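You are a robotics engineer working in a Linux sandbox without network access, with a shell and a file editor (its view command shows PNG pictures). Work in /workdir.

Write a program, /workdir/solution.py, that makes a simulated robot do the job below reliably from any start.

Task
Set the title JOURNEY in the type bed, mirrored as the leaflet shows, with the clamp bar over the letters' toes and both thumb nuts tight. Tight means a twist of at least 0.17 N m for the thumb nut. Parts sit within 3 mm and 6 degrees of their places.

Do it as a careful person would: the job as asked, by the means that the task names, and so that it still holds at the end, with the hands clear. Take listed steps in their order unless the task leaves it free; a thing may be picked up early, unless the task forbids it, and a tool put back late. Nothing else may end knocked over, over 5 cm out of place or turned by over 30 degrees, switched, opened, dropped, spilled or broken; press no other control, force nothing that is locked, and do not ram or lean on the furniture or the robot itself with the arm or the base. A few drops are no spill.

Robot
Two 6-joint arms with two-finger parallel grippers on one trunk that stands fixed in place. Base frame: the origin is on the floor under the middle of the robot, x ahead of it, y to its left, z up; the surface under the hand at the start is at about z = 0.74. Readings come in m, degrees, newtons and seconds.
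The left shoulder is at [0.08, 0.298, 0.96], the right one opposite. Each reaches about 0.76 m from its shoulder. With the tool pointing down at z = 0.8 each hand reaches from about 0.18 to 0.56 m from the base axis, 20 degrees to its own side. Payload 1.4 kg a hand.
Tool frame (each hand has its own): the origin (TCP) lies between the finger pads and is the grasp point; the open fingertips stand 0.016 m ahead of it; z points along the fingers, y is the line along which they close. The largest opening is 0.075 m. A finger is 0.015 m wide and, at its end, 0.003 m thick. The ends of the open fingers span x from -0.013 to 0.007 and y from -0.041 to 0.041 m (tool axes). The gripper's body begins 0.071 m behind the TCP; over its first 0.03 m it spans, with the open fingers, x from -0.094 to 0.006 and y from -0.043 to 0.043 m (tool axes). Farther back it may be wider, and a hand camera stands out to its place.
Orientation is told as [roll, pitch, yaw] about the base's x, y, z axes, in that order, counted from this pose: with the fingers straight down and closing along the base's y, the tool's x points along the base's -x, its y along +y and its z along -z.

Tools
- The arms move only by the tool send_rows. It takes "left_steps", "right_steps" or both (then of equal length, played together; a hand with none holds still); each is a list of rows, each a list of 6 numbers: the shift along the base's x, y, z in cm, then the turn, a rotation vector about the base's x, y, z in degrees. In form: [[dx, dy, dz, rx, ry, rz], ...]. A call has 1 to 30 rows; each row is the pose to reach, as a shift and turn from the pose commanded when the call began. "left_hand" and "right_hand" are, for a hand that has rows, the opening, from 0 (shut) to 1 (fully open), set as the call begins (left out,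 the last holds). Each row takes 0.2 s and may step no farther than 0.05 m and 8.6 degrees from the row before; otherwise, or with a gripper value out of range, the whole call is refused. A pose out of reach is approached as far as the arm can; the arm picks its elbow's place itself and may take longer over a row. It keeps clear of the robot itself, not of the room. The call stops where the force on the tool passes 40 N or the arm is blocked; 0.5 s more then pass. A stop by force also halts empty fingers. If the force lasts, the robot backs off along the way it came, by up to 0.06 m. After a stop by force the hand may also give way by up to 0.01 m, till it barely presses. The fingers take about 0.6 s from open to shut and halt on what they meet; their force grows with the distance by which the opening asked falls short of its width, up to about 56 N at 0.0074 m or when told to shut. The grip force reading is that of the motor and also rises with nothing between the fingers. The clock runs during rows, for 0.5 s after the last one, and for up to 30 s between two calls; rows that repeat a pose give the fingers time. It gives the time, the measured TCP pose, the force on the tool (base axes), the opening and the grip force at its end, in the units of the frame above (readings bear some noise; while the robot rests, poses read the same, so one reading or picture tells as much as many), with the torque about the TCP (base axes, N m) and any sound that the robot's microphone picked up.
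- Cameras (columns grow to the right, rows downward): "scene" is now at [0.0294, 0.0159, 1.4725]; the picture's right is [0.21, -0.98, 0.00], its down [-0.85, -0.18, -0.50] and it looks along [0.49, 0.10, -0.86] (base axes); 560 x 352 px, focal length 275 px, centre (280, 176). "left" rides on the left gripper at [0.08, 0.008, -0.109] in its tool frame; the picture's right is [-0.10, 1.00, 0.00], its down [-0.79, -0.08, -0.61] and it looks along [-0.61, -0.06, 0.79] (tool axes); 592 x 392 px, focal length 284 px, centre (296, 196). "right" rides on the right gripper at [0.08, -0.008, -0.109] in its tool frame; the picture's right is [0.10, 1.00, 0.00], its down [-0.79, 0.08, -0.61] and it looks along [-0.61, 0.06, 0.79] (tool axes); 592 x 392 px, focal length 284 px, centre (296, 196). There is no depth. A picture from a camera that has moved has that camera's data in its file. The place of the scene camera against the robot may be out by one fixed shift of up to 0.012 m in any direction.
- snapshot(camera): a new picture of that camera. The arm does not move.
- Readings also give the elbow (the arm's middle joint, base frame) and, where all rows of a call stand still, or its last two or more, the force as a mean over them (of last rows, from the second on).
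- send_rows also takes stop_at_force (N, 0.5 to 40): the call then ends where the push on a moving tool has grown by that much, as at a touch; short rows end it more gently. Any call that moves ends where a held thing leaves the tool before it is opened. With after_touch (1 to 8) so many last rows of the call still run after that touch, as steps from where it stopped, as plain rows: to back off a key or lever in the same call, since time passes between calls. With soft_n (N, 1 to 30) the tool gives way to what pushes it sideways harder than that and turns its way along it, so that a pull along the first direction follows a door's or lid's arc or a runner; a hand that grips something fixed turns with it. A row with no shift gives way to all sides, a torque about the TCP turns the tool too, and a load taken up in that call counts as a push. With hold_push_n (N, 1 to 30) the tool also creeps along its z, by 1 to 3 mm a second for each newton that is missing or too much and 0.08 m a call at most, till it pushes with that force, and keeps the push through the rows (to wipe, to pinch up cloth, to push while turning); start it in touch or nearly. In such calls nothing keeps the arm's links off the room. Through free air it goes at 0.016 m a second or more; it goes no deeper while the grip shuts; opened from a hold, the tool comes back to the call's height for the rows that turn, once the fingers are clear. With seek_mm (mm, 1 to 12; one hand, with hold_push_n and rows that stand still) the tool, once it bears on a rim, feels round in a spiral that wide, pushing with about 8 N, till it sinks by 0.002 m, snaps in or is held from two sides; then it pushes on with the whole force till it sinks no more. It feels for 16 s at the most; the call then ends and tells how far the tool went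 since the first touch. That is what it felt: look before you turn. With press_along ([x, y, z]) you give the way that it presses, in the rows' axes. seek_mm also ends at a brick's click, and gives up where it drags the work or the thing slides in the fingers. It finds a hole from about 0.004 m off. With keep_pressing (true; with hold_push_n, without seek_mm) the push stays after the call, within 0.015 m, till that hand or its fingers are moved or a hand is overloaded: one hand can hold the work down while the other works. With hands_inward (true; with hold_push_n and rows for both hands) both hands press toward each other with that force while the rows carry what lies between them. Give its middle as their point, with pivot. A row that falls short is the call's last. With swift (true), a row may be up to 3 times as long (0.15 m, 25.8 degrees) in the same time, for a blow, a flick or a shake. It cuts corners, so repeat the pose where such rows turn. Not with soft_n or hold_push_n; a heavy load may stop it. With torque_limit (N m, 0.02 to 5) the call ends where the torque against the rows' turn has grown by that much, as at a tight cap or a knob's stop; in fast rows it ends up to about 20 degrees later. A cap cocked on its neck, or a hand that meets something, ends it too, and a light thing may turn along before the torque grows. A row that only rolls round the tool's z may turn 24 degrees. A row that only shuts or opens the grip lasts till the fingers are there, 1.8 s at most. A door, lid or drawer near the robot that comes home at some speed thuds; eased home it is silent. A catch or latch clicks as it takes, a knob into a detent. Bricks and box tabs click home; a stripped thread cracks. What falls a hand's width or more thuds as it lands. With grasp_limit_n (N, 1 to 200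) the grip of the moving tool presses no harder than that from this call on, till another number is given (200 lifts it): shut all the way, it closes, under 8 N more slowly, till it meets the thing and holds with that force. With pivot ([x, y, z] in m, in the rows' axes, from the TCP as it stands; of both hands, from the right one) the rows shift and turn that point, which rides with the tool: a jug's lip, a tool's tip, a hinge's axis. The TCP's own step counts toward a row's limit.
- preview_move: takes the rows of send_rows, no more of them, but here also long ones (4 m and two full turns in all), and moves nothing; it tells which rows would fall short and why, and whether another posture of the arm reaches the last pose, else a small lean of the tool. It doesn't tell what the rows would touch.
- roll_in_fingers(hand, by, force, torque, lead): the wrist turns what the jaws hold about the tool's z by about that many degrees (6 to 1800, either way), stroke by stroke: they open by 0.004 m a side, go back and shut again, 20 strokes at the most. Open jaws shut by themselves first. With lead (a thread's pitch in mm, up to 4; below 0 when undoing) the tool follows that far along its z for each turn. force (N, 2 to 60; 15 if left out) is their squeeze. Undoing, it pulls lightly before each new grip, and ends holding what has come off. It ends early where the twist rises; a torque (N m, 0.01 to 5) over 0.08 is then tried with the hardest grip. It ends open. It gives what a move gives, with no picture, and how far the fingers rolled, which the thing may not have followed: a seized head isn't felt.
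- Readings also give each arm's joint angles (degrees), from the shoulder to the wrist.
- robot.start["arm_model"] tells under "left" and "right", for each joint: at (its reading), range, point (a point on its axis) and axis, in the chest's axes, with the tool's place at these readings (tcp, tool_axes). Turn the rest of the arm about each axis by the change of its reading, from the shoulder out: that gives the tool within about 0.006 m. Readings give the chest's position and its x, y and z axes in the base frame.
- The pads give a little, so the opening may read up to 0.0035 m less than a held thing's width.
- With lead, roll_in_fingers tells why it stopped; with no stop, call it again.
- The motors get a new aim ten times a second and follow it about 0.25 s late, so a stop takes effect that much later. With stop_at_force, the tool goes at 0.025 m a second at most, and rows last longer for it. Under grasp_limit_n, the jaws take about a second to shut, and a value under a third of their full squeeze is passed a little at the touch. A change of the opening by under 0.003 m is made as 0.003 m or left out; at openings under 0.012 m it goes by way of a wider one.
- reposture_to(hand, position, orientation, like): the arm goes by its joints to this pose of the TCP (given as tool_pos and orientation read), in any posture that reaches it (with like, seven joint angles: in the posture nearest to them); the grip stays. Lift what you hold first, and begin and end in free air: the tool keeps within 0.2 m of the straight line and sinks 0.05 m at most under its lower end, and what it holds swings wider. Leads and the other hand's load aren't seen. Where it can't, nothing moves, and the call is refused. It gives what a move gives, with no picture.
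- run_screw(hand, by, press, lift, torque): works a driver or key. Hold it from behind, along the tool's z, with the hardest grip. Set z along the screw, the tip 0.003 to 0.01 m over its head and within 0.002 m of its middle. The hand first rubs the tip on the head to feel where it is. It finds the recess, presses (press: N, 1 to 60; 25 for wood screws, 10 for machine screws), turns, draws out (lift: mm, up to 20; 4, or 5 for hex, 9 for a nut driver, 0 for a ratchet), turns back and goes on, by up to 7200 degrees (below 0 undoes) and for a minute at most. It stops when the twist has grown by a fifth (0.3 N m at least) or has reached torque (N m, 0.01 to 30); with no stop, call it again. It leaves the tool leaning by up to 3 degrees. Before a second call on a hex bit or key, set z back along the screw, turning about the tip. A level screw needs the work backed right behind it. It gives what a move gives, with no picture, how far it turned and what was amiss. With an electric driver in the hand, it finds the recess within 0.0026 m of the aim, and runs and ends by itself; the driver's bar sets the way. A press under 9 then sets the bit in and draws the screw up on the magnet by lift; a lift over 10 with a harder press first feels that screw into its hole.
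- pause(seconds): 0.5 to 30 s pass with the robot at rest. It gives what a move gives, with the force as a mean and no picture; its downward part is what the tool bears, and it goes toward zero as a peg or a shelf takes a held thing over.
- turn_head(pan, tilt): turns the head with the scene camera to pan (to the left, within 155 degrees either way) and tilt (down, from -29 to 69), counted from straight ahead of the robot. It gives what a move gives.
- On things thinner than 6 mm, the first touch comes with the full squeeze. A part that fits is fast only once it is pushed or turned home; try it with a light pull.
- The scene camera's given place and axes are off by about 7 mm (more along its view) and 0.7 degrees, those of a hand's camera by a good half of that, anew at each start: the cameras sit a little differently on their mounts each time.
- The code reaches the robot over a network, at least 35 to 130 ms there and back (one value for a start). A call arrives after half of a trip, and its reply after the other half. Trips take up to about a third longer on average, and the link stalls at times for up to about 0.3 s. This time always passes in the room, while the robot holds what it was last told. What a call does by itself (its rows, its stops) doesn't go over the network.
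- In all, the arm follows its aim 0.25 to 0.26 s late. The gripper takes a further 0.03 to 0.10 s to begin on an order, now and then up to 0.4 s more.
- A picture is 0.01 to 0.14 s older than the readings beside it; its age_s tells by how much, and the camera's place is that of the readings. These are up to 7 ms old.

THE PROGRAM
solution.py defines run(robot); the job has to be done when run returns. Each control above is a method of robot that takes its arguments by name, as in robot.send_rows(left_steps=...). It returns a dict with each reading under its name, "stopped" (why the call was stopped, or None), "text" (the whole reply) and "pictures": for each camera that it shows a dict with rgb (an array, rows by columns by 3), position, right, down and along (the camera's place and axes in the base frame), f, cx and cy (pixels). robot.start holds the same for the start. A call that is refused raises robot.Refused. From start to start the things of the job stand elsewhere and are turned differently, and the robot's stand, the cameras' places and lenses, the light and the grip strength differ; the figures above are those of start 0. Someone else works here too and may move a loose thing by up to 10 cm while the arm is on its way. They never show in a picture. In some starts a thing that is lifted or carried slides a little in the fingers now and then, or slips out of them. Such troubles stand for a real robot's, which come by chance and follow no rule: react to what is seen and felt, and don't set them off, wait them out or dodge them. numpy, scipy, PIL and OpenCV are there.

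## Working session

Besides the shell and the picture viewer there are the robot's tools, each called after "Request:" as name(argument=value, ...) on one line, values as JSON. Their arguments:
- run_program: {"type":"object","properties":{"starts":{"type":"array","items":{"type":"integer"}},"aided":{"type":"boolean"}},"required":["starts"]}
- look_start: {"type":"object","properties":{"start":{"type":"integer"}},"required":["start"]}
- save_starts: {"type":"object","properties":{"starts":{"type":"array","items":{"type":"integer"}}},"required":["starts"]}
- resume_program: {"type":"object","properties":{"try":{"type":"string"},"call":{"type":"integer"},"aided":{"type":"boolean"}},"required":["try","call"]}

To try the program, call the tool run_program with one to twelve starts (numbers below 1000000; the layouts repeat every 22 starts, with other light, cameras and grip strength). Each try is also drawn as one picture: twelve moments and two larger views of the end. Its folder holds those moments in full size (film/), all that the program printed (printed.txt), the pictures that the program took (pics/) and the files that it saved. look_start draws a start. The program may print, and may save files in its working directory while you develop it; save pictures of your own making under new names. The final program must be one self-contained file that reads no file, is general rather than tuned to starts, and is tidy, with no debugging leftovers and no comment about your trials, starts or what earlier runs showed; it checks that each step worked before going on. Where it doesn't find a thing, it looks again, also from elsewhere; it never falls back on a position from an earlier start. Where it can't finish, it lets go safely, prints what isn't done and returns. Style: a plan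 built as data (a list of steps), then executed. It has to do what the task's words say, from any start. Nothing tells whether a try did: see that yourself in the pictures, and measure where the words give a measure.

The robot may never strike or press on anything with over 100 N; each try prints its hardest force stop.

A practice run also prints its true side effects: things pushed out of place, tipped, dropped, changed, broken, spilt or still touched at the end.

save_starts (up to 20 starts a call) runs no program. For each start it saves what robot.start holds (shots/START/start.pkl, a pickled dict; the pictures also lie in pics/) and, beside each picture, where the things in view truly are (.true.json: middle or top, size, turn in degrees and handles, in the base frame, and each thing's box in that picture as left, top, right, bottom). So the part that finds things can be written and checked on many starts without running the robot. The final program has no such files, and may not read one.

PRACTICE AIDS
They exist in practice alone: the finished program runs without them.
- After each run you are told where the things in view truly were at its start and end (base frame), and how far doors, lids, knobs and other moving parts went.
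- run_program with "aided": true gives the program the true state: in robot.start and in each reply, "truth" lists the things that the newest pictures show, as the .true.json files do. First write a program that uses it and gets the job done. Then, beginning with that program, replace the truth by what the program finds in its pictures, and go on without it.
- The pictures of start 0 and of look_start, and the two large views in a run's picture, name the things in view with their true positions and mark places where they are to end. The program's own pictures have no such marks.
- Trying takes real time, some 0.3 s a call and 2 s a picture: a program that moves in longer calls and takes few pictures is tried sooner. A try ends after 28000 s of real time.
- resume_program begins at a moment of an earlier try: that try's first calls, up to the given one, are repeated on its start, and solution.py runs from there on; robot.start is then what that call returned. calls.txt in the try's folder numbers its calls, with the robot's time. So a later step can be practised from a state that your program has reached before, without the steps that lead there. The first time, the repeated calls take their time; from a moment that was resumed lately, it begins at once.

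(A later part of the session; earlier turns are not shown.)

```bash
cd /workdir; cat src/h_bench.py src/i_grips.py; : > /tmp/opt.py; ./build.sh dev/hooks.py /tmp/opt.py; python3 -c "import ast;ast.parse(open('solution.py').read())"; cp -r src src_034
```

```text
# ---------------------------------------------------------------- what is known about the table

def arm_for(name):
    return "left" if name in LETTERS else "right"


def same_place(a, b):
    """Whether two sightings can't both be right: things don't overlap, and there is only one bar."""
    return min(a.distance(b.middle), b.distance(a.middle)) < 2 or a.name == b.name == "bar"


class Bench:
    """The robot's arms and the things on the table, kept up to date from the pictures."""

    def __init__(self, robot):
        self.robot = robot
        self.arms = {side: Arm(robot, side) for side in SIDES}
        self.overview, self.scene_error = None, move()
        self.bed, self.boards = None, []
        self.loose = []         # things lying about
        self.parts = {}         # what has been set on the bed, in the bed's frame
        self.lost = []          # places from which things have gone

    @property
    def flat(self):
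        return [self.bed] + self.boards

    @property
    def mounted(self):
        return [Thing(part.name, self.bed.pose @ part.pose) for part in self.parts.values()]

    def on_bed(self, place):
        return floor_at(place, [self.bed]) > TABLE + FEET

    def dismount(self, key):
        """Counts a part as loose again."""
        part = self.parts.pop(key)
        self.loose.append(Thing(part.name, self.bed.pose @ part.pose, SURE))

    def use(self, side):
        """One arm, with the other out of its way."""
        for arm in self.arms.values():
            if arm.side != side:
                arm.park()
        return self.arms.get(side)

    def scene_picture(self):
        self.use(None)
        self.robot.turn_head(pan=0, tilt=54)
        return self.robot.snapshot(camera="scene")["pictures"]["scene"]

    def clearance(self, points, without=None):
        """For each set of points: how near it comes to the table or anything on it."""
        nearest = points[..., 2] - TABLE
        low = nearest < 50
        for thing in self.flat + self.mounted + [thing for thing in self.loose if thing is not without]:
            near = low & (np.abs(points[..., :2] - thing.middle[:2]).max(-1) < thing.shape.radius + 25)
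            nearest[near] = np.minimum(nearest[near], thing.distance(points[near]))
        return nearest.min(-1)

    def crowding(self, points):
        """What it costs to come this near to the leaflet and the box, which lean or end lower down."""
        room = self.overview.room_at(points) + 0.3 * (points[..., 2] - TABLE)
        return np.maximum(0, 20 - room.min(-1)) / 6

    def strain(self, arm, tools, gaps, without=None):
        """What it costs to have the hand at these poses, among the things; inf where it can't be."""
        costs = arm.strain(tools)
        gaps, open_to_choice = np.broadcast_to(gaps, costs.shape), np.argwhere(np.isfinite(costs))
        for batch in np.array_split(open_to_choice, 1 + len(open_to_choice) // 2000):
            batch = tuple(batch.T)
            points = hand_points(tools[batch], gaps[batch])
            costs[batch] += (squeeze(self.clearance(points, without) - 1, 5) + self.crowding(points)
                             + arm.nearness(tools[batch]))
        return costs

    def room(self, places, without=None):
        """How far places on the table are from everything else, and from the table's edge."""
        places = places * (1, 1, 0) + (0, 0, TABLE + 4)
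        return np.min([other.distance(places) for other in self.flat + self.loose if other is not without]
                      + [self.overview.room_at(places), places[..., 0] - 170], 0)

    def free_place(self, arm, thing):
        """A place on the bare table with room to turn this thing over."""
        places = np.array(list(itertools.product(range(260, 480, 12), range(-60, 500, 12), [TABLE])))
        places[:, 1] *= SIDES[arm.side]
        handy = length(places - (340, 170 * SIDES[arm.side], TABLE))
        return places[(np.minimum(self.room(places, thing), 40 + thing.shape.radius) - 0.15 * handy).argmax()]

    def cramp(self, thing, frames):
        """What it costs to put a thing down at these poses, for the things that it would come near."""
        return np.maximum(0, 8 - self.room(at_each(frames, thing.shape.points[::5]), thing).min(-1)) / 2

    def see_boards(self, view):
        for board in self.boards:
            if view.shows(view.edges_of(board.shape, board.pose)[0]).mean() > 0.2:
                guesses = [board.pose @ rz(turn + quarter) for turn in (-2, 0, 2) for quarter in (0, 90)]
                fit = view.search(board.shape, guesses, disc(24, 2), belief((0.5, 0.5, 1.5), (6, 6, 2)), 3)[0]
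                if fit.score > 0.45 and fit.evidence > 0.8 * board.evidence:
                    board.pose, board.evidence = level(fit.pose, TABLE), fit.evidence

    def see_bed(self, view, arm, turns=range(-12, 13, 3)):
        """Brings the bed's pose up to date; it is looked for where it was, and all round in case it has been moved."""
        def best(around, turns, shifts, reaches):
            screens = [Thing(part.name, around @ part.pose) for part in self.parts.values()]
            screens += [Thing(arm.load.name, arm.tool @ arm.load.pose)] if arm.load else []
            guesses = [level(around, around[2, 3]) @ rz(turn) for turn in turns]
            trust = belief((0.15, 0.15, 2), (5, 5, 1))
            return view.behind(screens).search(self.bed.shape, guesses, shifts, trust, 3, reaches)[0]

        rough = [best(level(self.bed.pose, TABLE), *extent, (4, 3, 2, 2))
                 for extent in (((-2, 0, 2), disc(9, 3)), (turns, disc(120, 3)))]
        fits = [best(fit.pose, (0,), disc(2, 1), (2, 1.5, 1, 1)) for fit in rough]
        fits.append(best(self.bed.pose, (0,), disc(0, 1), (3, 2, 2, 1.5, 1, 1)))
        fit = max(fits, key=lambda fit: fit.evidence - 4 * min(8, length(apart(fit.pose, self.bed.pose)[3:])))
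        if fit.score > BED_SEEN:
            self.bed.pose = fit.pose
        return fit.score > BED_SEEN

    def views_of_bed(self, arm, spot, distance):
        """Pictures of a spot on the bed, from one viewpoint after another; the bed's pose follows them."""
        been = []
        for _ in range(4):
            tools = self.viewpoints(arm, [at(self.bed.pose, spot)], distance)
            crosswise = np.abs(tools[:, :3, 1] @ self.bed.pose[:3, 0]) - tools[:, 2, 2]
            been.append(tools[(crosswise - sum(length(tools[:, :3, 3] - tool[:3, 3]) < 50 for tool in been)).argmax()])
            arm.travel(been[-1])
            view = arm.view()
            if self.see_bed(view, arm) or self.see_bed(view, arm, range(0, 360, 3)):
                yield view

    def find_bed(self, arm):
        """Looks for the bed with a hand's camera where it was, and then where the scene camera shows it."""
        def found():
            return next(self.views_of_bed(arm, self.bed.shape.middle, 260), None)

        if found():
            return
        for thing in Overview(self.scene_picture(), self.scene_error).things:
            if thing.name == "bed":
                self.bed.pose = thing.pose @ rz(180 * (thing.pose[:3, 0] @ self.bed.pose[:3, 0] < 0))
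        if not found():
            raise Trouble("the type bed is not to be seen")

    def see_load(self, view, arm):
        """Finds out how the held thing sits in the fingers: it can slide and turn along the pads, or roll if round."""
        def best(turns, rocks, spins):
            guesses = [tool @ ry(turn) @ rx(rock) @ load.pose @ rz(spin)
                       for turn in turns for rock in rocks for spin in spins]
            shifts = disc(9, 1)[:, (0, 2, 1)] @ tool[:3, :3].T
            return view.search(load.shape, guesses, shifts, trust, 4, (3, 2, 2, 1.5, 1, 1))[0]

        tool, load = arm.tool, arm.load
        axes = np.kron(np.eye(2), tool[:3, :3])
        play = {"bar": (1, 6, 3), "nut": (0.5, 6, 3)}.get(load.name, (0.5, 6, 0.5))
        trust = axes @ belief(play, (4, 0.5, 4)) @ axes.T
        fit = best((0, -8, 8, -16, 16), [0], [0])
        if fit.score < SURE - 0.05:
            rolls = ((-3, 0, 3), range(-21, 22, 3)) if load.name == "bar" else ([0], [0])
            fit = ranked([fit, best(range(-40, 41, 8), *rolls)])[0]
        if fit.score < DOUBTFUL:
            raise Trouble(f"the {load.name} doesn't sit in the fingers as it should")
        load.pose = inv(tool) @ fit.pose

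    def look(self, arm, focus=None, thorough=False):
        """Takes a picture and brings the loose things in it up to date, the one in focus in any case."""
        view = arm.view()
        self.see_boards(view)
        finder = Finder(view, self.flat + self.mounted, self.overview, thorough)
        due = [thing for thing in self.loose if thing is focus or view.has(thing.middle, 16)]
        rivals = [finder.again(thing, self.mounted + [other for other in self.loose if other is not thing])
                  for thing in due]
        others, fresh = finder.things(self.mounted), []
        for thing, rival in itertools.product(others, rivals):
            if thing.name in UNREAD and rival.name in WIDTHS and rival.score >= SURE and same_place(thing, rival):
                thing.evidence *= 0.75
        for thing in ranked(rivals + others):
            if thing.score > DOUBTFUL and not any(same_place(thing, other) for other in fresh):
                fresh.append(thing)
        kept = []
        for old in self.loose:
            new = [thing for thing in fresh if same_place(thing, old)]
            if not new and old in due:
                self.lost += [old.middle] if old.score >= SURE else []
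            elif old is not focus and all(thing.score < min(SURE, old.score) for thing in new):
                kept.append(old)
        self.loose = kept + [thing for thing in fresh if not any(same_place(thing, old) for old in kept)]
        return view

    def viewpoints(self, arm, targets, distance):
        for farther in (0, 20, 50):
            tools = np.concatenate([arm.viewpoints(target, distance + farther) for target in targets])
            if (free := self.crowding(hand_points(tools)) == 0).any():
                return tools[free]
        raise Trouble(f"the {arm.side} camera can't be brought to look there")

    def survey(self, arm, spots, enough=lambda: False, thorough=False):
        """Looks at all these spots, with as few pictures as will do."""
        while len(spots) and not enough():
            first = spots[length(spots - spots.mean(0)).argmax()]
            inward = unit(spots.mean(0) - first)
            try:
                tools = self.viewpoints(arm, [first + inward * step for step in (0, 30, 60)], 225)
            except Trouble:
                spots = spots[length(spots - first) > 1]
                continue
            cameras = tools @ arm.mount
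            sights = spots - cameras[:, None, :3, 3]
            x, y, z = np.moveaxis(sights @ cameras[:, :3, :3], -1, 0)
            seen = (np.abs(x) < 0.75 * z) & (y > -0.55 * z) & (y < -0.2 * z) & (length(sights) < 290)
            worth = (1 + len(spots) * (length(spots - first) < 1)) * unit(sights)[..., 2] ** 2
            arm.travel(tools[(seen * worth).sum(1).argmax()], gap=FULL_GAP)
            view = self.look(arm, thorough=thorough)
            spots = spots[[length(spot - first) > 1 and not view.has(spot, 24) for spot in spots]]

    def known(self, name, least=SURE):
        """Loose things of this name, the surest first; then letters that haven't shown their face, by their width."""
        def doubt(thing):
            return -thing.score if thing.name == name else abs(UNREAD[thing.name] - WIDTHS[name]) / 20 + 2 - thing.score
        names = [name, *UNREAD] if name in WIDTHS else [name]
        return sorted((thing for thing in self.loose if thing.name in names and thing.score >= least), key=doubt)

    def find(self, arm, name):
        """What may be this thing: looks where it is in doubt, where something went missing, then all over."""
        def found():
            return bool(self.known(name))

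        named = [thing for thing in self.loose if thing.name == name]
        if all(thing.score < SURE for thing in named):
            self.survey(arm, np.array([thing.middle for thing in named]), thorough=True)
        while self.lost and not any(thing.name == name for thing in self.known(name)):
            place = (*self.lost.pop()[:2], TABLE + 14)
            self.survey(arm, disc(40, 40) + place, thorough=True)
            self.survey(arm, disc(120, 40) + place, found)
        for thorough in (False, True):
            if not found():
                spots = Overview(self.scene_picture(), self.scene_error).spots
                self.survey(self.use(arm.side), spots[SIDES[arm.side] * spots[:, 1] > -160], found, thorough)
        if not self.known(name, 0.62):
            raise Trouble(f"the {name} is not to be seen")
        return self.known(name) or self.known(name, 0.62)

# ---------------------------------------------------------------- choosing grips

REGRIP = 2.5        # what it costs to put a thing down and take it anew
PAD = np.array([(x, 0, z) for z in np.arange(TIP - 1, -6, -2) for back, front, _ in [finger_section(z)]
                for x in np.arange(front - 1, back, -2)])


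class Grip(typing.NamedTuple):
    """Where the tool is in a thing's frame, and how wide the thing is there; the fields may be arrays of grips."""
    tool: np.ndarray
    width: np.ndarray
    cost: np.ndarray

    def pick(self, index):
        return Grip(*(field[index] for field in self))


def pinches(shape, lines, width, leans, asides, depths, least_area):
    """The grips that close along the y axes of these frames and leave enough of the pads on the shape."""
    tools = np.array([line @ ry(angle) @ DOWN @ move(aside, 0, depth - TIP)
                      for line in lines for angle in leans for aside in asides for depth in depths])
    area = 4 * np.min([(shape.distance(at_each(tools, PAD + (0, k * (width / 2 - 0.4), 0))) < 0).sum(1)
                       for k in (-1, 1)], 0)
    tools, area = tools[area >= least_area], area[area >= least_area]
    clear = shape.distance(hand_points(tools, width + 5)).min(1)
    costs = 2 * least_area / area + np.maximum(0, 2.3 - clear)
    return Grip(tools, np.full(len(tools), float(width)), costs).pick(clear > 1.4)


@functools.cache
def grips_on(name):
    shape, all_round = SHAPES[name], range(0, 360, 10)
    if name == "bed":
        lines = [move(x, (REAR + REAR_BACK) / 2, FLOOR) @ rz(turn) for x in range(-56, 57, 14) for turn in (0, 180)]
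        return pinches(shape, lines, REAR_BACK - REAR, range(-40, 41, 10), [0], (-3, -5, -7), 50)
    if name == "bar":
        lines = [move(z=19) @ rz(turn) for turn in range(0, 360, 15)]
        return pinches(shape, lines, 2 * KNOB_RADIUS, range(-40, 41, 10), (0, 2), (3, 6), 40)
    if name == "nut":
        lines = [move(z=(HUB_HEIGHT + NUT_HEIGHT) / 2) @ rz(turn) for turn in (0, 180)]
        return pinches(shape, lines, 2 * NUT_RADIUS, all_round, (0, 2), (-1, 1, 3, 5), 36)
    middle = move(z=BODY / 2)
    kinds = ((middle, 2 * HALF_DEPTH, (-3, 0, 3, 6), (-5, -2.5, 0, 3), 70),
             (middle @ rz(90), LETTERS[name], (0, 3), (-2, 1, 4), 70),
             (middle @ rx(90), BODY, (0, 3), (-2, 1, 4), 110),
             (move(0, -TOE / 2, TOE_HEIGHT), 2 * HALF_DEPTH + TOE, (-3, 0, 3), (1, 4, 7), 50))
    return Grip(*map(np.concatenate, zip(*(pinches(shape, [line, line @ rz(180)], width, all_round, *others)
                                           for line, width, *others in kinds))))


def plan_grip(bench, arm, thing, goal_costs):
    """The pose by which to take a thing, the grip, and where to put it down if that grip won't do yet; or None."""
    grips = grips_on(thing.name)

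    def costs_at(frames):
        return bench.strain(arm, np.array(frames)[..., None, :, :] @ grips.tool, grips.width + OPENING, thing)

    frames = thing.alike_poses()
    pick_costs, onward, via = costs_at(frames) + grips.cost, goal_costs, None
    if thing.name in UNREAD or (pick_costs + goal_costs).min() > goal_costs.min() + grips.cost.min() + 1.5 * REGRIP:
        place = bench.free_place(arm, thing)
        slants = [move(), rx(14), rx(-14), ry(14), ry(-14)]
        drops = np.array([[resting(thing.shape, rz(turn) @ slant @ rest, place, TABLE) for slant in slants]
                          for turn in range(0, 360, 45) for rest in RESTS[thing.name][:4]])
        drop_costs = costs_at(drops) + (bench.cramp(thing, drops) + (np.arange(len(slants)) > 0))[..., None]
        for _ in range(3):
            via = drop_costs + (drop_costs[:, 0] + grips.cost + onward).min(1)[:, None, None] + REGRIP
            onward = np.minimum(goal_costs, via.min((0, 1)))
        if thing.name in UNREAD:
            onward = via.min((0, 1))
    spin, best = np.unravel_index((pick_costs + onward).argmin(), pick_costs.shape)
    if np.isinf(pick_costs[spin, best] + onward[best]):
        return None
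    if onward[best] == goal_costs[best]:
        return frames[spin], grips.pick(best), None
    return frames[spin], grips.pick(best), drops.reshape(-1, 4, 4)[via[..., best].argmin()]
```

Request:
run_program(starts=[91,92,93,94,96,98,99,101,103,106,95,97], aided=true)

```text
start 91: the program ran to its end; ended at 1149 s after 665 calls; force stops 0; side effects: none; picture: runs/034_start91/film.png
truly, at the start (base frame, m): type bed middle [0.395, -0.048, 0.758], turned -177.0 degrees; wood letter middle [0.497, 0.14, 0.76], turned -92.0 degrees; wood letter middle [0.274, 0.167, 0.752], turned -133.0 degrees; wood letter middle [0.608, 0.176, 0.757], turned 65.0 degrees; wood letter middle [0.509, 0.258, 0.75], turned -76.0 degrees; wood letter middle [0.34, 0.162, 0.752], turned 113.0 degrees; wood letter middle [0.584, 0.132, 0.76], turned -109.0 degrees; wood letter middle [0.491, 0.064, 0.76], turned 152.0 degrees; clamp bar middle [0.542, -0.253, 0.755], turned 123.0 degrees; thumb nut middle [0.379, -0.331, 0.752], turned 114.0 degrees; thumb nut middle [0.43, -0.377, 0.757], turned 169.0 degrees; spare letter middle [0.433, 0.08, 0.76], turned -96.0 degrees; spare letter middle [0.497, 0.2, 0.76], turned -87.0 degrees; clamp board middle [0.474, -0.367, 0.744], turned -74.0 degrees; letter board middle [0.5, 0.14, 0.744], turned -90.0 degrees
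truly, at the end (base frame, m): type bed middle [0.353, -0.081, 0.758], turned -178.0 degrees; wood letter middle [0.293, -0.094, 0.764], turned -178.0 degrees; wood letter middle [0.323, 0.236, 0.752], turned -102.0 degrees; wood letter middle [0.608, 0.176, 0.757], turned 65.0 degrees; wood letter middle [0.509, 0.258, 0.75], turned -76.0 degrees; wood letter middle [0.34, 0.162, 0.752], turned 113.0 degrees; wood letter middle [0.584, 0.132, 0.76], turned -109.0 degrees; wood letter middle [0.491, 0.064, 0.76], turned 152.0 degrees; clamp bar middle [0.542, -0.253, 0.755], turned 123.0 degrees; thumb nut middle [0.379, -0.331, 0.752], turned 114.0 degrees; thumb nut middle [0.43, -0.377, 0.757], turned 169.0 degrees; spare letter middle [0.433, 0.08, 0.76], turned -96.0 degrees; spare letter middle [0.497, 0.2, 0.76], turned -87.0 degrees; letter board middle [0.5, 0.14, 0.744], turned -90.0 degrees; clamp board middle [0.474, -0.367, 0.744], turned -74.0 degrees
Trying to set the J: the left arm was held up (stopped in row 6 (left hand): the held thing left the tool; the commanded pose is now the measured one). [111]
Trying to set the O: not in place: O. [211]
Trying to set the O: not in place: O. [282]
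Trying to set the O: not in place: O. [351]
Trying to set the O: not in place: O. [423]
Trying to set the O: not in place: O. [489]
Trying to set the O: not in place: O. [561]
Trying to set the O: not in place: O. [630]
Not done: set the O; set the U; set the R; set the Y; set the E; set the N; check the row; lay the clamp bar; check the row under the bar; put on the first nut; tighten the first nut; put on the second nut; tighten the second nut; check the whole; take the hands away [665]
end; wall 1298 cpu 71

start 92: the program ran to its end; ended at 1347 s after 744 calls; force stops 0; side effects: none; picture: runs/034_start92/film.png
truly, at the start (base frame, m): type bed middle [0.452, 0.089, 0.758], turned -79.0 degrees; wood letter middle [0.45, 0.422, 0.76], turned -10.0 degrees; wood letter middle [0.284, 0.35, 0.752], turned 148.0 degrees; wood letter middle [0.541, 0.427, 0.76], turned 157.0 degrees; wood letter middle [0.476, 0.315, 0.76], turned -163.0 degrees; wood letter middle [0.338, 0.339, 0.752], turned -134.0 degrees; wood letter middle [0.584, 0.333, 0.76], turned -64.0 degrees; wood letter middle [0.595, 0.232, 0.756], turned -105.0 degrees; clamp bar middle [0.459, -0.148, 0.763], turned 144.0 degrees; thumb nut middle [0.405, -0.304, 0.757], turned -4.0 degrees; thumb nut middle [0.461, -0.301, 0.757], turned -38.0 degrees; clamp board middle [0.469, -0.209, 0.744], turned -96.0 degrees; spare letter middle [0.497, 0.4, 0.76], turned -87.0 degrees; spare letter middle [0.433, 0.28, 0.76], turned -96.0 degrees; letter board middle [0.5, 0.34, 0.744], turned -90.0 degrees
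truly, at the end (base frame, m): type bed middle [0.423, 0.074, 0.758], turned -80.0 degrees; wood letter middle [0.445, 0.014, 0.764], turned -80.0 degrees; wood letter middle [0.441, 0.032, 0.764], turned -80.0 degrees; wood letter middle [0.438, 0.053, 0.764], turned -80.0 degrees; wood letter middle [0.434, 0.073, 0.764], turned -80.0 degrees; wood letter middle [0.431, 0.095, 0.764], turned -80.0 degrees; wood letter middle [0.427, 0.115, 0.764], turned -80.0 degrees; wood letter middle [0.423, 0.135, 0.764], turned -80.0 degrees; clamp bar middle [0.408, 0.072, 0.772], turned 100.0 degrees; thumb nut middle [0.426, -0.028, 0.774], turned 83.0 degrees; thumb nut middle [0.391, 0.171, 0.774], turned 9.0 degrees; spare letter middle [0.497, 0.4, 0.76], turned -87.0 degrees; den door knob middle [0.248, -0.891, 0.935], turned to -0.0 degrees (shut 0.0, open 50.0); spare letter middle [0.433, 0.28, 0.76], turned -96.0 degrees; letter board middle [0.5, 0.34, 0.744], turned -90.0 degrees; clamp board middle [0.469, -0.209, 0.744], turned -96.0 degrees
truly, parts that move: den door knob turns from 0 (shut) to 50 (open) degrees: -0 at the start, -0 to -0 on the way, -0 at the end; den door turns from 0 (shut) to 100 (open) degrees: 75.4 at the start, 75.4 to 75.4 on the way, 75.4 at the end
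Done. [744]
end; wall 1981 cpu 106

start 93: the program ran to its end; ended at 2016 s after 1173 calls; force stops 0; side effects: none; picture: runs/034_start93/film.png
truly, at the start (base frame, m): type bed middle [0.477, -0.013, 0.758], turned 103.0 degrees; wood letter middle [0.479, 0.227, 0.76], turned -86.0 degrees; wood letter middle [0.402, 0.27, 0.76], turned -86.0 degrees; wood letter middle [0.606, 0.358, 0.75], turned -114.0 degrees; wood letter middle [0.561, 0.18, 0.76], turned -88.0 degrees; wood letter middle [0.387, 0.331, 0.756], turned 37.0 degrees; wood letter middle [0.611, 0.193, 0.756], turned 119.0 degrees; wood letter middle [0.48, 0.159, 0.76], turned -174.0 degrees; clamp bar middle [0.496, -0.192, 0.763], turned 14.0 degrees; thumb nut middle [0.446, -0.383, 0.757], turned -93.0 degrees; thumb nut middle [0.41, -0.299, 0.757], turned -152.0 degrees; clamp board middle [0.457, -0.285, 0.744], turned -89.0 degrees; spare letter middle [0.497, 0.3, 0.76], turned -87.0 degrees; spare letter middle [0.433, 0.18, 0.76], turned -96.0 degrees; letter board middle [0.5, 0.24, 0.744], turned -90.0 degrees
truly, at the end (base frame, m): type bed middle [0.433, -0.024, 0.758], turned 104.0 degrees; wood letter middle [0.408, 0.035, 0.764], turned 104.0 degrees; wood letter middle [0.412, 0.017, 0.764], turned 104.0 degrees; wood letter middle [0.417, -0.004, 0.764], turned 104.0 degrees; wood letter middle [0.421, -0.023, 0.764], turned 104.0 degrees; wood letter middle [0.426, -0.044, 0.764], turned 104.0 degrees; wood letter middle [0.432, -0.065, 0.764], turned 104.0 degrees; wood letter middle [0.437, -0.085, 0.764], turned 104.0 degrees; clamp bar middle [0.448, -0.019, 0.772], turned -76.0 degrees; thumb nut middle [0.423, 0.078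, 0.774], turned 7.0 degrees; thumb nut middle [0.471, -0.119, 0.774], turned -176.0 degrees; clamp board middle [0.457, -0.285, 0.744], turned -89.0 degrees; spare letter middle [0.497, 0.3, 0.76], turned -87.0 degrees
Trying to set the U: not in place: U. [230]
Trying to have the bed in order: not in place: O. [241]
Trying to set the U: the U doesn't go down into the bed. [360]
Trying to have the bed in order: not in place: O. [381]
Trying to set the O: not in place: O. [457]
Trying to set the R: not in place: R. [619]
Done. [1173]
end; wall 2659 cpu 141

start 94: the program ran to its end; ended at 1659 s after 870 calls; force stops 0; side effects: none; picture: runs/034_start94/film.png
truly, at the start (base frame, m): type bed middle [0.396, 0.027, 0.758], turned -85.0 degrees; wood letter middle [0.29, 0.292, 0.752], turned -145.0 degrees; wood letter middle [0.4, 0.411, 0.751], turned -38.0 degrees; wood letter middle [0.617, 0.178, 0.75], turned 153.0 degrees; wood letter middle [0.536, 0.409, 0.75], turned -90.0 degrees; wood letter middle [0.427, 0.347, 0.76], turned 168.0 degrees; wood letter middle [0.44, 0.18, 0.756], turned 32.0 degrees; wood letter middle [0.542, 0.245, 0.76], turned 171.0 degrees; clamp bar middle [0.508, -0.24, 0.763], turned -92.0 degrees; thumb nut middle [0.432, -0.353, 0.757], turned 151.0 degrees; clamp board middle [0.475, -0.239, 0.744], turned -92.0 degrees; spare letter middle [0.497, 0.35, 0.76], turned -87.0 degrees; spare letter middle [0.433, 0.23, 0.76], turned -96.0 degrees; letter board middle [0.5, 0.29, 0.744], turned -90.0 degrees
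truly, at the end (base frame, m): type bed middle [0.396, 0.027, 0.758], turned -85.0 degrees; wood letter middle [0.413, -0.035, 0.764], turned -85.0 degrees; wood letter middle [0.411, -0.016, 0.764], turned -85.0 degrees; wood letter middle [0.409, 0.005, 0.764], turned -85.0 degrees; wood letter middle [0.408, 0.025, 0.764], turned -85.0 degrees; wood letter middle [0.406, 0.046, 0.764], turned -85.0 degrees; wood letter middle [0.404, 0.067, 0.764], turned -85.0 degrees; wood letter middle [0.402, 0.088, 0.764], turned -85.0 degrees; clamp bar middle [0.382, 0.027, 0.772], turned -85.0 degrees; thumb nut middle [0.373, 0.127, 0.774], turned -23.0 degrees; thumb nut middle [0.391, -0.075, 0.774], turned 145.0 degrees; spare letter middle [0.497, 0.35, 0.76], turned -87.0 degrees; spare letter middle [0.433, 0.23, 0.76], turned -96.0 degrees; letter board middle [0.5, 0.29, 0.744], turned -90.0 degrees; den door knob middle [0.248, -0.941, 0.935], turned to -0.0 degrees (shut 0.0, open 50.0); clamp board middle [0.475, -0.239, 0.744], turned -92.0 degrees
truly, parts that move: den door knob turns from 0 (shut) to 50 (open) degrees: -0 at the start, -0 to -0 on the way, -0 at the end
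Trying to set the E: not in place: E. [432]
Done. [870]
end; wall 2284 cpu 146

start 96: the program ran to its end; ended at 1793 s after 1000 calls; force stops 0; side effects: none; picture: runs/034_start96/film.png
truly, at the start (base frame, m): type bed middle [0.475, -0.008, 0.758], turned 22.0 degrees; wood letter middle [0.306, 0.254, 0.752], turned 127.0 degrees; wood letter middle [0.394, 0.343, 0.756], turned 42.0 degrees; wood letter middle [0.549, 0.32, 0.76], turned 2.0 degrees; wood letter middle [0.596, 0.276, 0.76], turned -7.0 degrees; wood letter middle [0.497, 0.245, 0.76], turned -119.0 degrees; wood letter middle [0.571, 0.221, 0.76], turned 163.0 degrees; wood letter middle [0.503, 0.18, 0.76], turned 94.0 degrees; clamp bar middle [0.534, -0.262, 0.761], turned -78.0 degrees; thumb nut middle [0.412, -0.413, 0.757], turned 76.0 degrees; thumb nut middle [0.464, -0.364, 0.757], turned -132.0 degrees; clamp board middle [0.458, -0.293, 0.744], turned -88.0 degrees; spare letter middle [0.497, 0.3, 0.76], turned -87.0 degrees; spare letter middle [0.433, 0.18, 0.76], turned -96.0 degrees; letter board middle [0.5, 0.24, 0.744], turned -90.0 degrees; title leaflet middle [0.728, -0.127, 0.873], turned -93.0 degrees
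truly, at the end (base frame, m): type bed middle [0.367, 0.046, 0.758], turned 25.0 degrees; wood letter middle [0.42, 0.083, 0.764], turned 25.0 degrees; wood letter middle [0.402, 0.075, 0.764], turned 25.0 degrees; wood letter middle [0.383, 0.066, 0.764], turned 25.0 degrees; wood letter middle [0.365, 0.057, 0.764], turned 25.0 degrees; wood letter middle [0.346, 0.049, 0.764], turned 25.0 degrees; wood letter middle [0.327, 0.04, 0.764], turned 26.0 degrees; wood letter middle [0.308, 0.031, 0.764], turned 26.0 degrees; clamp bar middle [0.373, 0.033, 0.772], turned 25.0 degrees; thumb nut middle [0.281, -0.01, 0.774], turned 166.0 degrees; thumb nut middle [0.464, 0.075, 0.774], turned -76.0 degrees; clamp board middle [0.458, -0.293, 0.744], turned -88.0 degrees; spare letter middle [0.497, 0.3, 0.76], turned -87.0 degrees; letter board middle [0.5, 0.24, 0.744], turned -90.0 degrees; spare letter middle [0.433, 0.18, 0.76], turned -96.0 degrees
Trying to set the E: not in place: E. [353]
Trying to set the E: not in place: E. [426]
Trying to set the E: not in place: E. [495]
Trying to set the E: not in place: E. [565]
Done. [1000]
end; wall 2452 cpu 124

start 98: the program ran to its end; ended at 977 s after 596 calls; force stops 0; side effects: none; picture: runs/034_start98/film.png
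truly, at the start (base frame, m): type bed middle [0.484, 0.065, 0.758], turned 167.0 degrees; wood letter middle [0.427, 0.394, 0.752], turned -100.0 degrees; wood letter middle [0.333, 0.314, 0.752], turned 85.0 degrees; wood letter middle [0.661, 0.339, 0.756], turned 39.0 degrees; wood letter middle [0.638, 0.194, 0.76], turned 47.0 degrees; wood letter middle [0.441, 0.279, 0.757], turned -97.0 degrees; wood letter middle [0.643, 0.27, 0.76], turned 83.0 degrees; wood letter middle [0.596, 0.335, 0.76], turned -147.0 degrees; clamp bar middle [0.558, -0.229, 0.763], turned -86.0 degrees; thumb nut middle [0.506, -0.128, 0.757], turned -105.0 degrees; thumb nut middle [0.482, -0.313, 0.757], turned -133.0 degrees; spare letter middle [0.483, 0.23, 0.76], turned -96.0 degrees; letter board middle [0.55, 0.29, 0.744], turned -90.0 degrees; spare letter middle [0.547, 0.35, 0.76], turned -87.0 degrees; clamp board middle [0.526, -0.232, 0.744], turned -86.0 degrees
truly, at the end (base frame, m): type bed middle [0.369, 0.083, 0.758], turned 168.0 degrees; wood letter middle [0.306, 0.085, 0.764], turned 168.0 degrees; wood letter middle [0.36, 0.19, 0.752], turned 168.0 degrees; wood letter middle [0.661, 0.339, 0.756], turned 39.0 degrees; wood letter middle [0.638, 0.194, 0.76], turned 47.0 degrees; wood letter middle [0.441, 0.279, 0.757], turned -97.0 degrees; wood letter middle [0.643, 0.27, 0.76], turned 83.0 degrees; clamp bar middle [0.558, -0.229, 0.763], turned -86.0 degrees; thumb nut middle [0.506, -0.128, 0.757], turned -105.0 degrees; thumb nut middle [0.482, -0.313, 0.757], turned -133.0 degrees; spare letter middle [0.483, 0.23, 0.76], turned -96.0 degrees; letter board middle [0.55, 0.29, 0.744], turned -90.0 degrees; den door knob middle [0.298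, -0.941, 0.935], turned to -0.0 degrees (shut 0.0, open 50.0)
truly, parts that move: den door knob turns from 0 (shut) to 50 (open) degrees: -0 at the start, -0 to -0 on the way, -0 at the end
Trying to set the O: not in place: O. [168]
Trying to set the O: not in place: O. [233]
Trying to set the O: not in place: O. [299]
Trying to set the O: not in place: O. [366]
Trying to set the O: not in place: O. [432]
Trying to set the O: not in place: O. [499]
Trying to set the O: not in place: O. [566]
Not done: set the O; set the U; set the R; set the Y; set the E; set the N; check the row; lay the clamp bar; check the row under the bar; put on the first nut; tighten the first nut; put on the second nut; tighten the second nut; check the whole; take the hands away [596]
end; wall 1101 cpu 59

start 99: the program ran to its end; ended at 1479 s after 795 calls; force stops 0; side effects: none; picture: runs/034_start99/film.png
truly, at the start (base frame, m): type bed middle [0.463, -0.051, 0.758], turned 144.0 degrees; wood letter middle [0.36, 0.19, 0.752], turned 76.0 degrees; wood letter middle [0.46, 0.24, 0.76], turned -50.0 degrees; wood letter middle [0.66, 0.256, 0.756], turned -150.0 degrees; wood letter middle [0.551, 0.068, 0.75], turned -41.0 degrees; wood letter middle [0.542, 0.194, 0.76], turned 72.0 degrees; wood letter middle [0.646, 0.155, 0.76], turned -72.0 degrees; wood letter middle [0.618, 0.104, 0.76], turned 108.0 degrees; clamp bar middle [0.57, -0.218, 0.763], turned 14.0 degrees; thumb nut middle [0.508, -0.463, 0.749], turned 89.0 degrees; thumb nut middle [0.426, -0.313, 0.752], turned 85.0 degrees; clamp board middle [0.506, -0.305, 0.744], turned -91.0 degrees; spare letter middle [0.483, 0.13, 0.76], turned -96.0 degrees; spare letter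 middle [0.547, 0.25, 0.76], turned -87.0 degrees; letter board middle [0.55, 0.19, 0.744], turned -90.0 degrees
truly, at the end (base frame, m): type bed middle [0.394, -0.058, 0.758], turned 142.0 degrees; wood letter middle [0.336, -0.028, 0.764], turned 142.0 degrees; wood letter middle [0.351, -0.039, 0.764], turned 142.0 degrees; wood letter middle [0.368, -0.053, 0.764], turned 142.0 degrees; wood letter middle [0.384, -0.065, 0.764], turned 142.0 degrees; wood letter middle [0.401, -0.078, 0.764], turned 143.0 degrees; wood letter middle [0.418, -0.091, 0.764], turned 142.0 degrees; wood letter middle [0.434, -0.103, 0.764], turned 142.0 degrees; clamp bar middle [0.402, -0.046, 0.772], turned 142.0 degrees; thumb nut middle [0.323, 0.016, 0.774], turned 72.0 degrees; thumb nut middle [0.482, -0.109, 0.774], turned 34.0 degrees; clamp board middle [0.507, -0.305, 0.744], turned -91.0 degrees
Trying to put on the second nut: the right arm was held up (stopped in row 5 (right hand): the held thing left the tool; the commanded pose is now the measured one). [634]
Done. [795]
end; wall 2068 cpu 125

start 101: the program ran to its end; ended at 1499 s after 778 calls; force stops 0; side effects: none; picture: runs/034_start101/film.png
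truly, at the start (base frame, m): type bed middle [0.418, -0.042, 0.758], turned 38.0 degrees; wood letter middle [0.251, 0.194, 0.752], turned 12.0 degrees; wood letter middle [0.451, 0.312, 0.751], turned -79.0 degrees; wood letter middle [0.585, 0.251, 0.76], turned -128.0 degrees; wood letter middle [0.506, 0.314, 0.75], turned -66.0 degrees; wood letter middle [0.363, 0.183, 0.752], turned 13.0 degrees; wood letter middle [0.598, 0.157, 0.76], turned 14.0 degrees; wood letter middle [0.513, 0.112, 0.76], turned -162.0 degrees; clamp bar middle [0.471, -0.258, 0.763], turned 176.0 degrees; thumb nut middle [0.4, -0.368, 0.752], turned 116.0 degrees; thumb nut middle [0.471, -0.345, 0.757], turned -17.0 degrees; spare letter middle [0.433, 0.13, 0.76], turned -96.0 degrees; clamp board middle [0.475, -0.329, 0.744], turned -59.0 degrees; letter board middle [0.5, 0.19, 0.744], turned -90.0 degrees; spare letter middle [0.497, 0.25, 0.76], turned -87.0 degrees
truly, at the end (base frame, m): type bed middle [0.351, -0.007, 0.758], turned 39.0 degrees; wood letter middle [0.394, 0.042, 0.764], turned 39.0 degrees; wood letter middle [0.38, 0.03, 0.764], turned 39.0 degrees; wood letter middle [0.363, 0.016, 0.764], turned 39.0 degrees; wood letter middle [0.347, 0.004, 0.764], turned 39.0 degrees; wood letter middle [0.331, -0.009, 0.764], turned 39.0 degrees; wood letter middle [0.314, -0.023, 0.764], turned 39.0 degrees; wood letter middle [0.298, -0.036, 0.764], turned 39.0 degrees; clamp bar middle [0.36, -0.019, 0.772], turned 39.0 degrees; thumb nut middle [0.281, -0.081, 0.774], turned -26.0 degrees; thumb nut middle [0.439, 0.045, 0.774], turned 161.0 degrees; clamp board middle [0.475, -0.329, 0.744], turned -59.0 degrees; spare letter middle [0.498, 0.252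, 0.76], turned -88.0 degrees
Trying to set the O: the left arm was held up (stopped in row 7 (left hand): the held thing left the tool; the commanded pose is now the measured one). [142]
Done. [778]
end; wall 2113 cpu 128

start 103: the program ran to its end; ended at 1638 s after 901 calls; force stops 0; side effects: none; picture: runs/034_start103/film.png
truly, at the start (base frame, m): type bed middle [0.496, -0.023, 0.758], turned -171.0 degrees; wood letter middle [0.434, 0.193, 0.76], turned 125.0 degrees; wood letter middle [0.422, 0.274, 0.76], turned -86.0 degrees; wood letter middle [0.622, 0.24, 0.75], turned -167.0 degrees; wood letter middle [0.551, 0.149, 0.76], turned 7.0 degrees; wood letter middle [0.332, 0.215, 0.752], turned -124.0 degrees; wood letter middle [0.557, 0.281, 0.76], turned -101.0 degrees; wood letter middle [0.559, 0.083, 0.756], turned 15.0 degrees; clamp bar middle [0.507, -0.361, 0.763], turned -85.0 degrees; thumb nut middle [0.458, -0.364, 0.757], turned 0.0 degrees; thumb nut middle [0.374, -0.402, 0.749], turned 114.0 degrees; spare letter middle [0.433, 0.13, 0.76], turned -96.0 degrees; spare letter middle [0.497, 0.25, 0.76], turned -87.0 degrees; letter board middle [0.5, 0.19, 0.744], turned -90.0 degrees; clamp board middle [0.475, -0.364, 0.744], turned -85.0 degrees
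truly, at the end (base frame, m): type bed middle [0.363, 0.031, 0.758], turned -174.0 degrees; wood letter middle [0.301, 0.013, 0.764], turned -174.0 degrees; wood letter middle [0.32, 0.015, 0.764], turned -174.0 degrees; wood letter middle [0.341, 0.018, 0.764], turned -174.0 degrees; wood letter middle [0.362, 0.02, 0.764], turned -173.0 degrees; wood letter middle [0.383, 0.022, 0.764], turned -174.0 degrees; wood letter middle [0.403, 0.025, 0.764], turned -174.0 degrees; wood letter middle [0.424, 0.026, 0.764], turned -174.0 degrees; clamp bar middle [0.361, 0.046, 0.772], turned 6.0 degrees; thumb nut middle [0.261, 0.035, 0.774], turned 74.0 degrees; thumb nut middle [0.462, 0.056, 0.774], turned -157.0 degrees; clamp board middle [0.475, -0.364, 0.744], turned -85.0 degrees; spare letter middle [0.497, 0.25, 0.76], turned -87.0 degrees
Trying to set the Y: the Y couldn't be lined up with the bed. [378]
Done. [901]
end; wall 2288 cpu 141

start 106: the program ran to its end; ended at 1617 s after 877 calls; force stops 0; side effects: none; picture: runs/034_start106/film.png
truly, at the start (base frame, m): type bed middle [0.409, -0.094, 0.758], turned 84.0 degrees; wood letter middle [0.46, 0.15, 0.76], turned -17.0 degrees; wood letter middle [0.467, 0.244, 0.757], turned -161.0 degrees; wood letter middle [0.575, 0.233, 0.76], turned 146.0 degrees; wood letter middle [0.388, 0.095, 0.752], turned 0.0 degrees; wood letter middle [0.364, 0.23, 0.752], turned -60.0 degrees; wood letter middle [0.523, 0.245, 0.756], turned 45.0 degrees; wood letter middle [0.575, 0.051, 0.76], turned -42.0 degrees; clamp bar middle [0.531, -0.35, 0.763], turned -119.0 degrees; thumb nut middle [0.459, -0.518, 0.752], turned 4.0 degrees; thumb nut middle [0.388, -0.274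, 0.75], turned -171.0 degrees; spare letter middle [0.433, 0.08, 0.76], turned -96.0 degrees; clamp board middle [0.462, -0.38, 0.744], turned -91.0 degrees; spare letter middle [0.497, 0.2, 0.76], turned -87.0 degrees; letter board middle [0.5, 0.14, 0.744], turned -90.0 degrees
truly, at the end (base frame, m): type bed middle [0.397, -0.083, 0.758], turned 85.0 degrees; wood letter middle [0.392, -0.019, 0.764], turned 85.0 degrees; wood letter middle [0.389, -0.038, 0.764], turned 85.0 degrees; wood letter middle [0.388, -0.059, 0.764], turned 85.0 degrees; wood letter middle [0.386, -0.079, 0.764], turned 85.0 degrees; wood letter middle [0.384, -0.1, 0.764], turned 84.0 degrees; wood letter middle [0.382, -0.121, 0.764], turned 85.0 degrees; wood letter middle [0.38, -0.142, 0.764], turned 85.0 degrees; clamp bar middle [0.412, -0.084, 0.772], turned -95.0 degrees; thumb nut middle [0.42, 0.016, 0.774], turned 43.0 degrees; thumb nut middle [0.401, -0.185, 0.774], turned 176.0 degrees; clamp board middle [0.462, -0.38, 0.744], turned -91.0 degrees
Trying to put on the first nut: the right arm was held up (it fell short). [539]
Withdrawing: the right arm was held up (stopped in row 1 (right hand): the held thing left the tool; the commanded pose is now the measured one). [546]
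Done. [877]
end; wall 2322 cpu 134

start 95: the program ran to its end; ended at 1323 s after 813 calls; force stops 0; side effects: none; picture: runs/034_start95/film.png
truly, at the start (base frame, m): type bed middle [0.54, 0.009, 0.758], turned 172.0 degrees; wood letter middle [0.547, 0.19, 0.76], turned -92.0 degrees; wood letter middle [0.461, 0.236, 0.76], turned -166.0 degrees; wood letter middle [0.641, 0.261, 0.76], turned 85.0 degrees; wood letter middle [0.54, 0.08, 0.75], turned 86.0 degrees; wood letter middle [0.399, 0.169, 0.752], turned 136.0 degrees; wood letter middle [0.642, 0.129, 0.76], turned -140.0 degrees; wood letter middle [0.641, 0.193, 0.76], turned 122.0 degrees; clamp bar middle [0.558, -0.235, 0.763], turned -74.0 degrees; thumb nut middle [0.442, -0.305, 0.749], turned -99.0 degrees; thumb nut middle [0.461, -0.395, 0.749], turned 3.0 degrees; clamp board middle [0.521, -0.298, 0.744], turned -77.0 degrees; spare letter middle [0.483, 0.13, 0.76], turned -96.0 degrees; spare letter middle [0.547, 0.25, 0.76], turned -87.0 degrees
truly, at the end (base frame, m): type bed middle [0.36, 0.051, 0.758], turned 170.0 degrees; wood letter middle [0.3, 0.051, 0.764], turned 171.0 degrees; wood letter middle [0.325, 0.192, 0.752], turned 170.0 degrees; wood letter middle [0.641, 0.261, 0.76], turned 85.0 degrees; wood letter middle [0.54, 0.08, 0.75], turned 86.0 degrees; wood letter middle [0.399, 0.169, 0.752], turned 136.0 degrees; wood letter middle [0.642, 0.129, 0.76], turned -140.0 degrees; wood letter middle [0.641, 0.193, 0.76], turned 122.0 degrees; clamp bar middle [0.558, -0.235, 0.763], turned -74.0 degrees; thumb nut middle [0.442, -0.305, 0.749], turned -99.0 degrees; thumb nut middle [0.461, -0.395, 0.749], turned 3.0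 degrees; spare letter middle [0.483, 0.13, 0.76], turned -96.0 degrees; letter board middle [0.55, 0.19, 0.744], turned -90.0 degrees; spare letter middle [0.547, 0.25, 0.76], turned -87.0 degrees; clamp board middle [0.521, -0.298, 0.744], turned -77.0 degrees
Trying to set the J: not in place: J. [142]
Trying to set the J: not in place: J. [211]
Trying to set the J: not in place: J. [273]
Trying to set the O: not in place: O. [370]
Trying to set the O: not in place: O. [436]
Trying to set the O: not in place: O. [502]
Trying to set the O: not in place: O. [573]
Trying to set the O: not in place: O. [649]
Trying to set the O: not in place: O. [712]
Trying to set the O: not in place: O. [780]
Not done: set the O; set the U; set the R; set the Y; set the E; set the N; check the row; lay the clamp bar; check the row under the bar; put on the first nut; tighten the first nut; put on the second nut; tighten the second nut; check the whole; take the hands away [813]
end; wall 1522 cpu 98

start 97: the program ran to its end; ended at 1753 s after 1008 calls; force stops 0; side effects: none; picture: runs/034_start97/film.png
truly, at the start (base frame, m): type bed middle [0.478, -0.069, 0.758], turned 142.0 degrees; wood letter middle [0.485, 0.231, 0.76], turned -145.0 degrees; wood letter middle [0.502, 0.314, 0.751], turned 72.0 degrees; wood letter middle [0.572, 0.308, 0.75], turned 105.0 degrees; wood letter middle [0.663, 0.21, 0.756], turned -112.0 degrees; wood letter middle [0.374, 0.207, 0.752], turned 105.0 degrees; wood letter middle [0.543, 0.151, 0.76], turned 10.0 degrees; wood letter middle [0.609, 0.085, 0.757], turned -178.0 degrees; clamp bar middle [0.552, -0.354, 0.763], turned -96.0 degrees; thumb nut middle [0.443, -0.279, 0.752], turned 87.0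 degrees; thumb nut middle [0.472, -0.452, 0.757], turned -179.0 degrees; clamp board middle [0.519, -0.35, 0.744], turned -96.0 degrees; spare letter middle [0.547, 0.25, 0.76], turned -87.0 degrees; spare letter middle [0.483, 0.13, 0.76], turned -96.0 degrees; letter board middle [0.55, 0.19, 0.744], turned -90.0 degrees
truly, at the end (base frame, m): type bed middle [0.383, -0.075, 0.758], turned 141.0 degrees; wood letter middle [0.327, -0.044, 0.764], turned 141.0 degrees; wood letter middle [0.342, -0.056, 0.764], turned 142.0 degrees; wood letter middle [0.358, -0.069, 0.764], turned 142.0 degrees; wood letter middle [0.374, -0.082, 0.764], turned 142.0 degrees; wood letter middle [0.39, -0.095, 0.764], turned 140.0 degrees; wood letter middle [0.407, -0.108, 0.764], turned 141.0 degrees; wood letter middle [0.422, -0.121, 0.764], turned 141.0 degrees; clamp bar middle [0.392, -0.063, 0.772], turned -39.0 degrees; thumb nut middle [0.471, -0.127, 0.774], turned 9.0 degrees; thumb nut middle [0.314, 0.0, 0.774], turned -144.0 degrees; spare letter middle [0.483, 0.13, 0.76], turned -96.0 degrees; letter board middle [0.55, 0.19, 0.744], turned -90.0 degrees; clamp board middle [0.519, -0.35, 0.744], turned -96.0 degrees; spare letter middle [0.547, 0.25, 0.76], turned -87.0 degrees; title leaflet middle [0.829, -0.066, 0.873], turned -100.0 degrees
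Trying to set the U: not in place: U. [270]
Trying to have the bed in order: not in place: O. [284]
Trying to set the R: not in place: R. [459]
Trying to check the whole: not in place: bar. [968]
Trying to have the bed in order: a nut is on while a part under it is out of place. [974]
Trying to have the bed in order: a nut is on while a part under it is out of place. [980]
Trying to have the bed in order: a nut is on while a part under it is out of place. [986]
Trying to have the bed in order: a nut is on while a part under it is out of place. [992]
Trying to have the bed in order: a nut is on while a part under it is out of place. [998]
Trying to have the bed in order: a nut is on while a part under it is out of place. [1004]
Not done: have the bed in order; check the row; lay the clamp bar; check the row under the bar; check the whole; take the hands away [1008]
end; wall 2346 cpu 157
```

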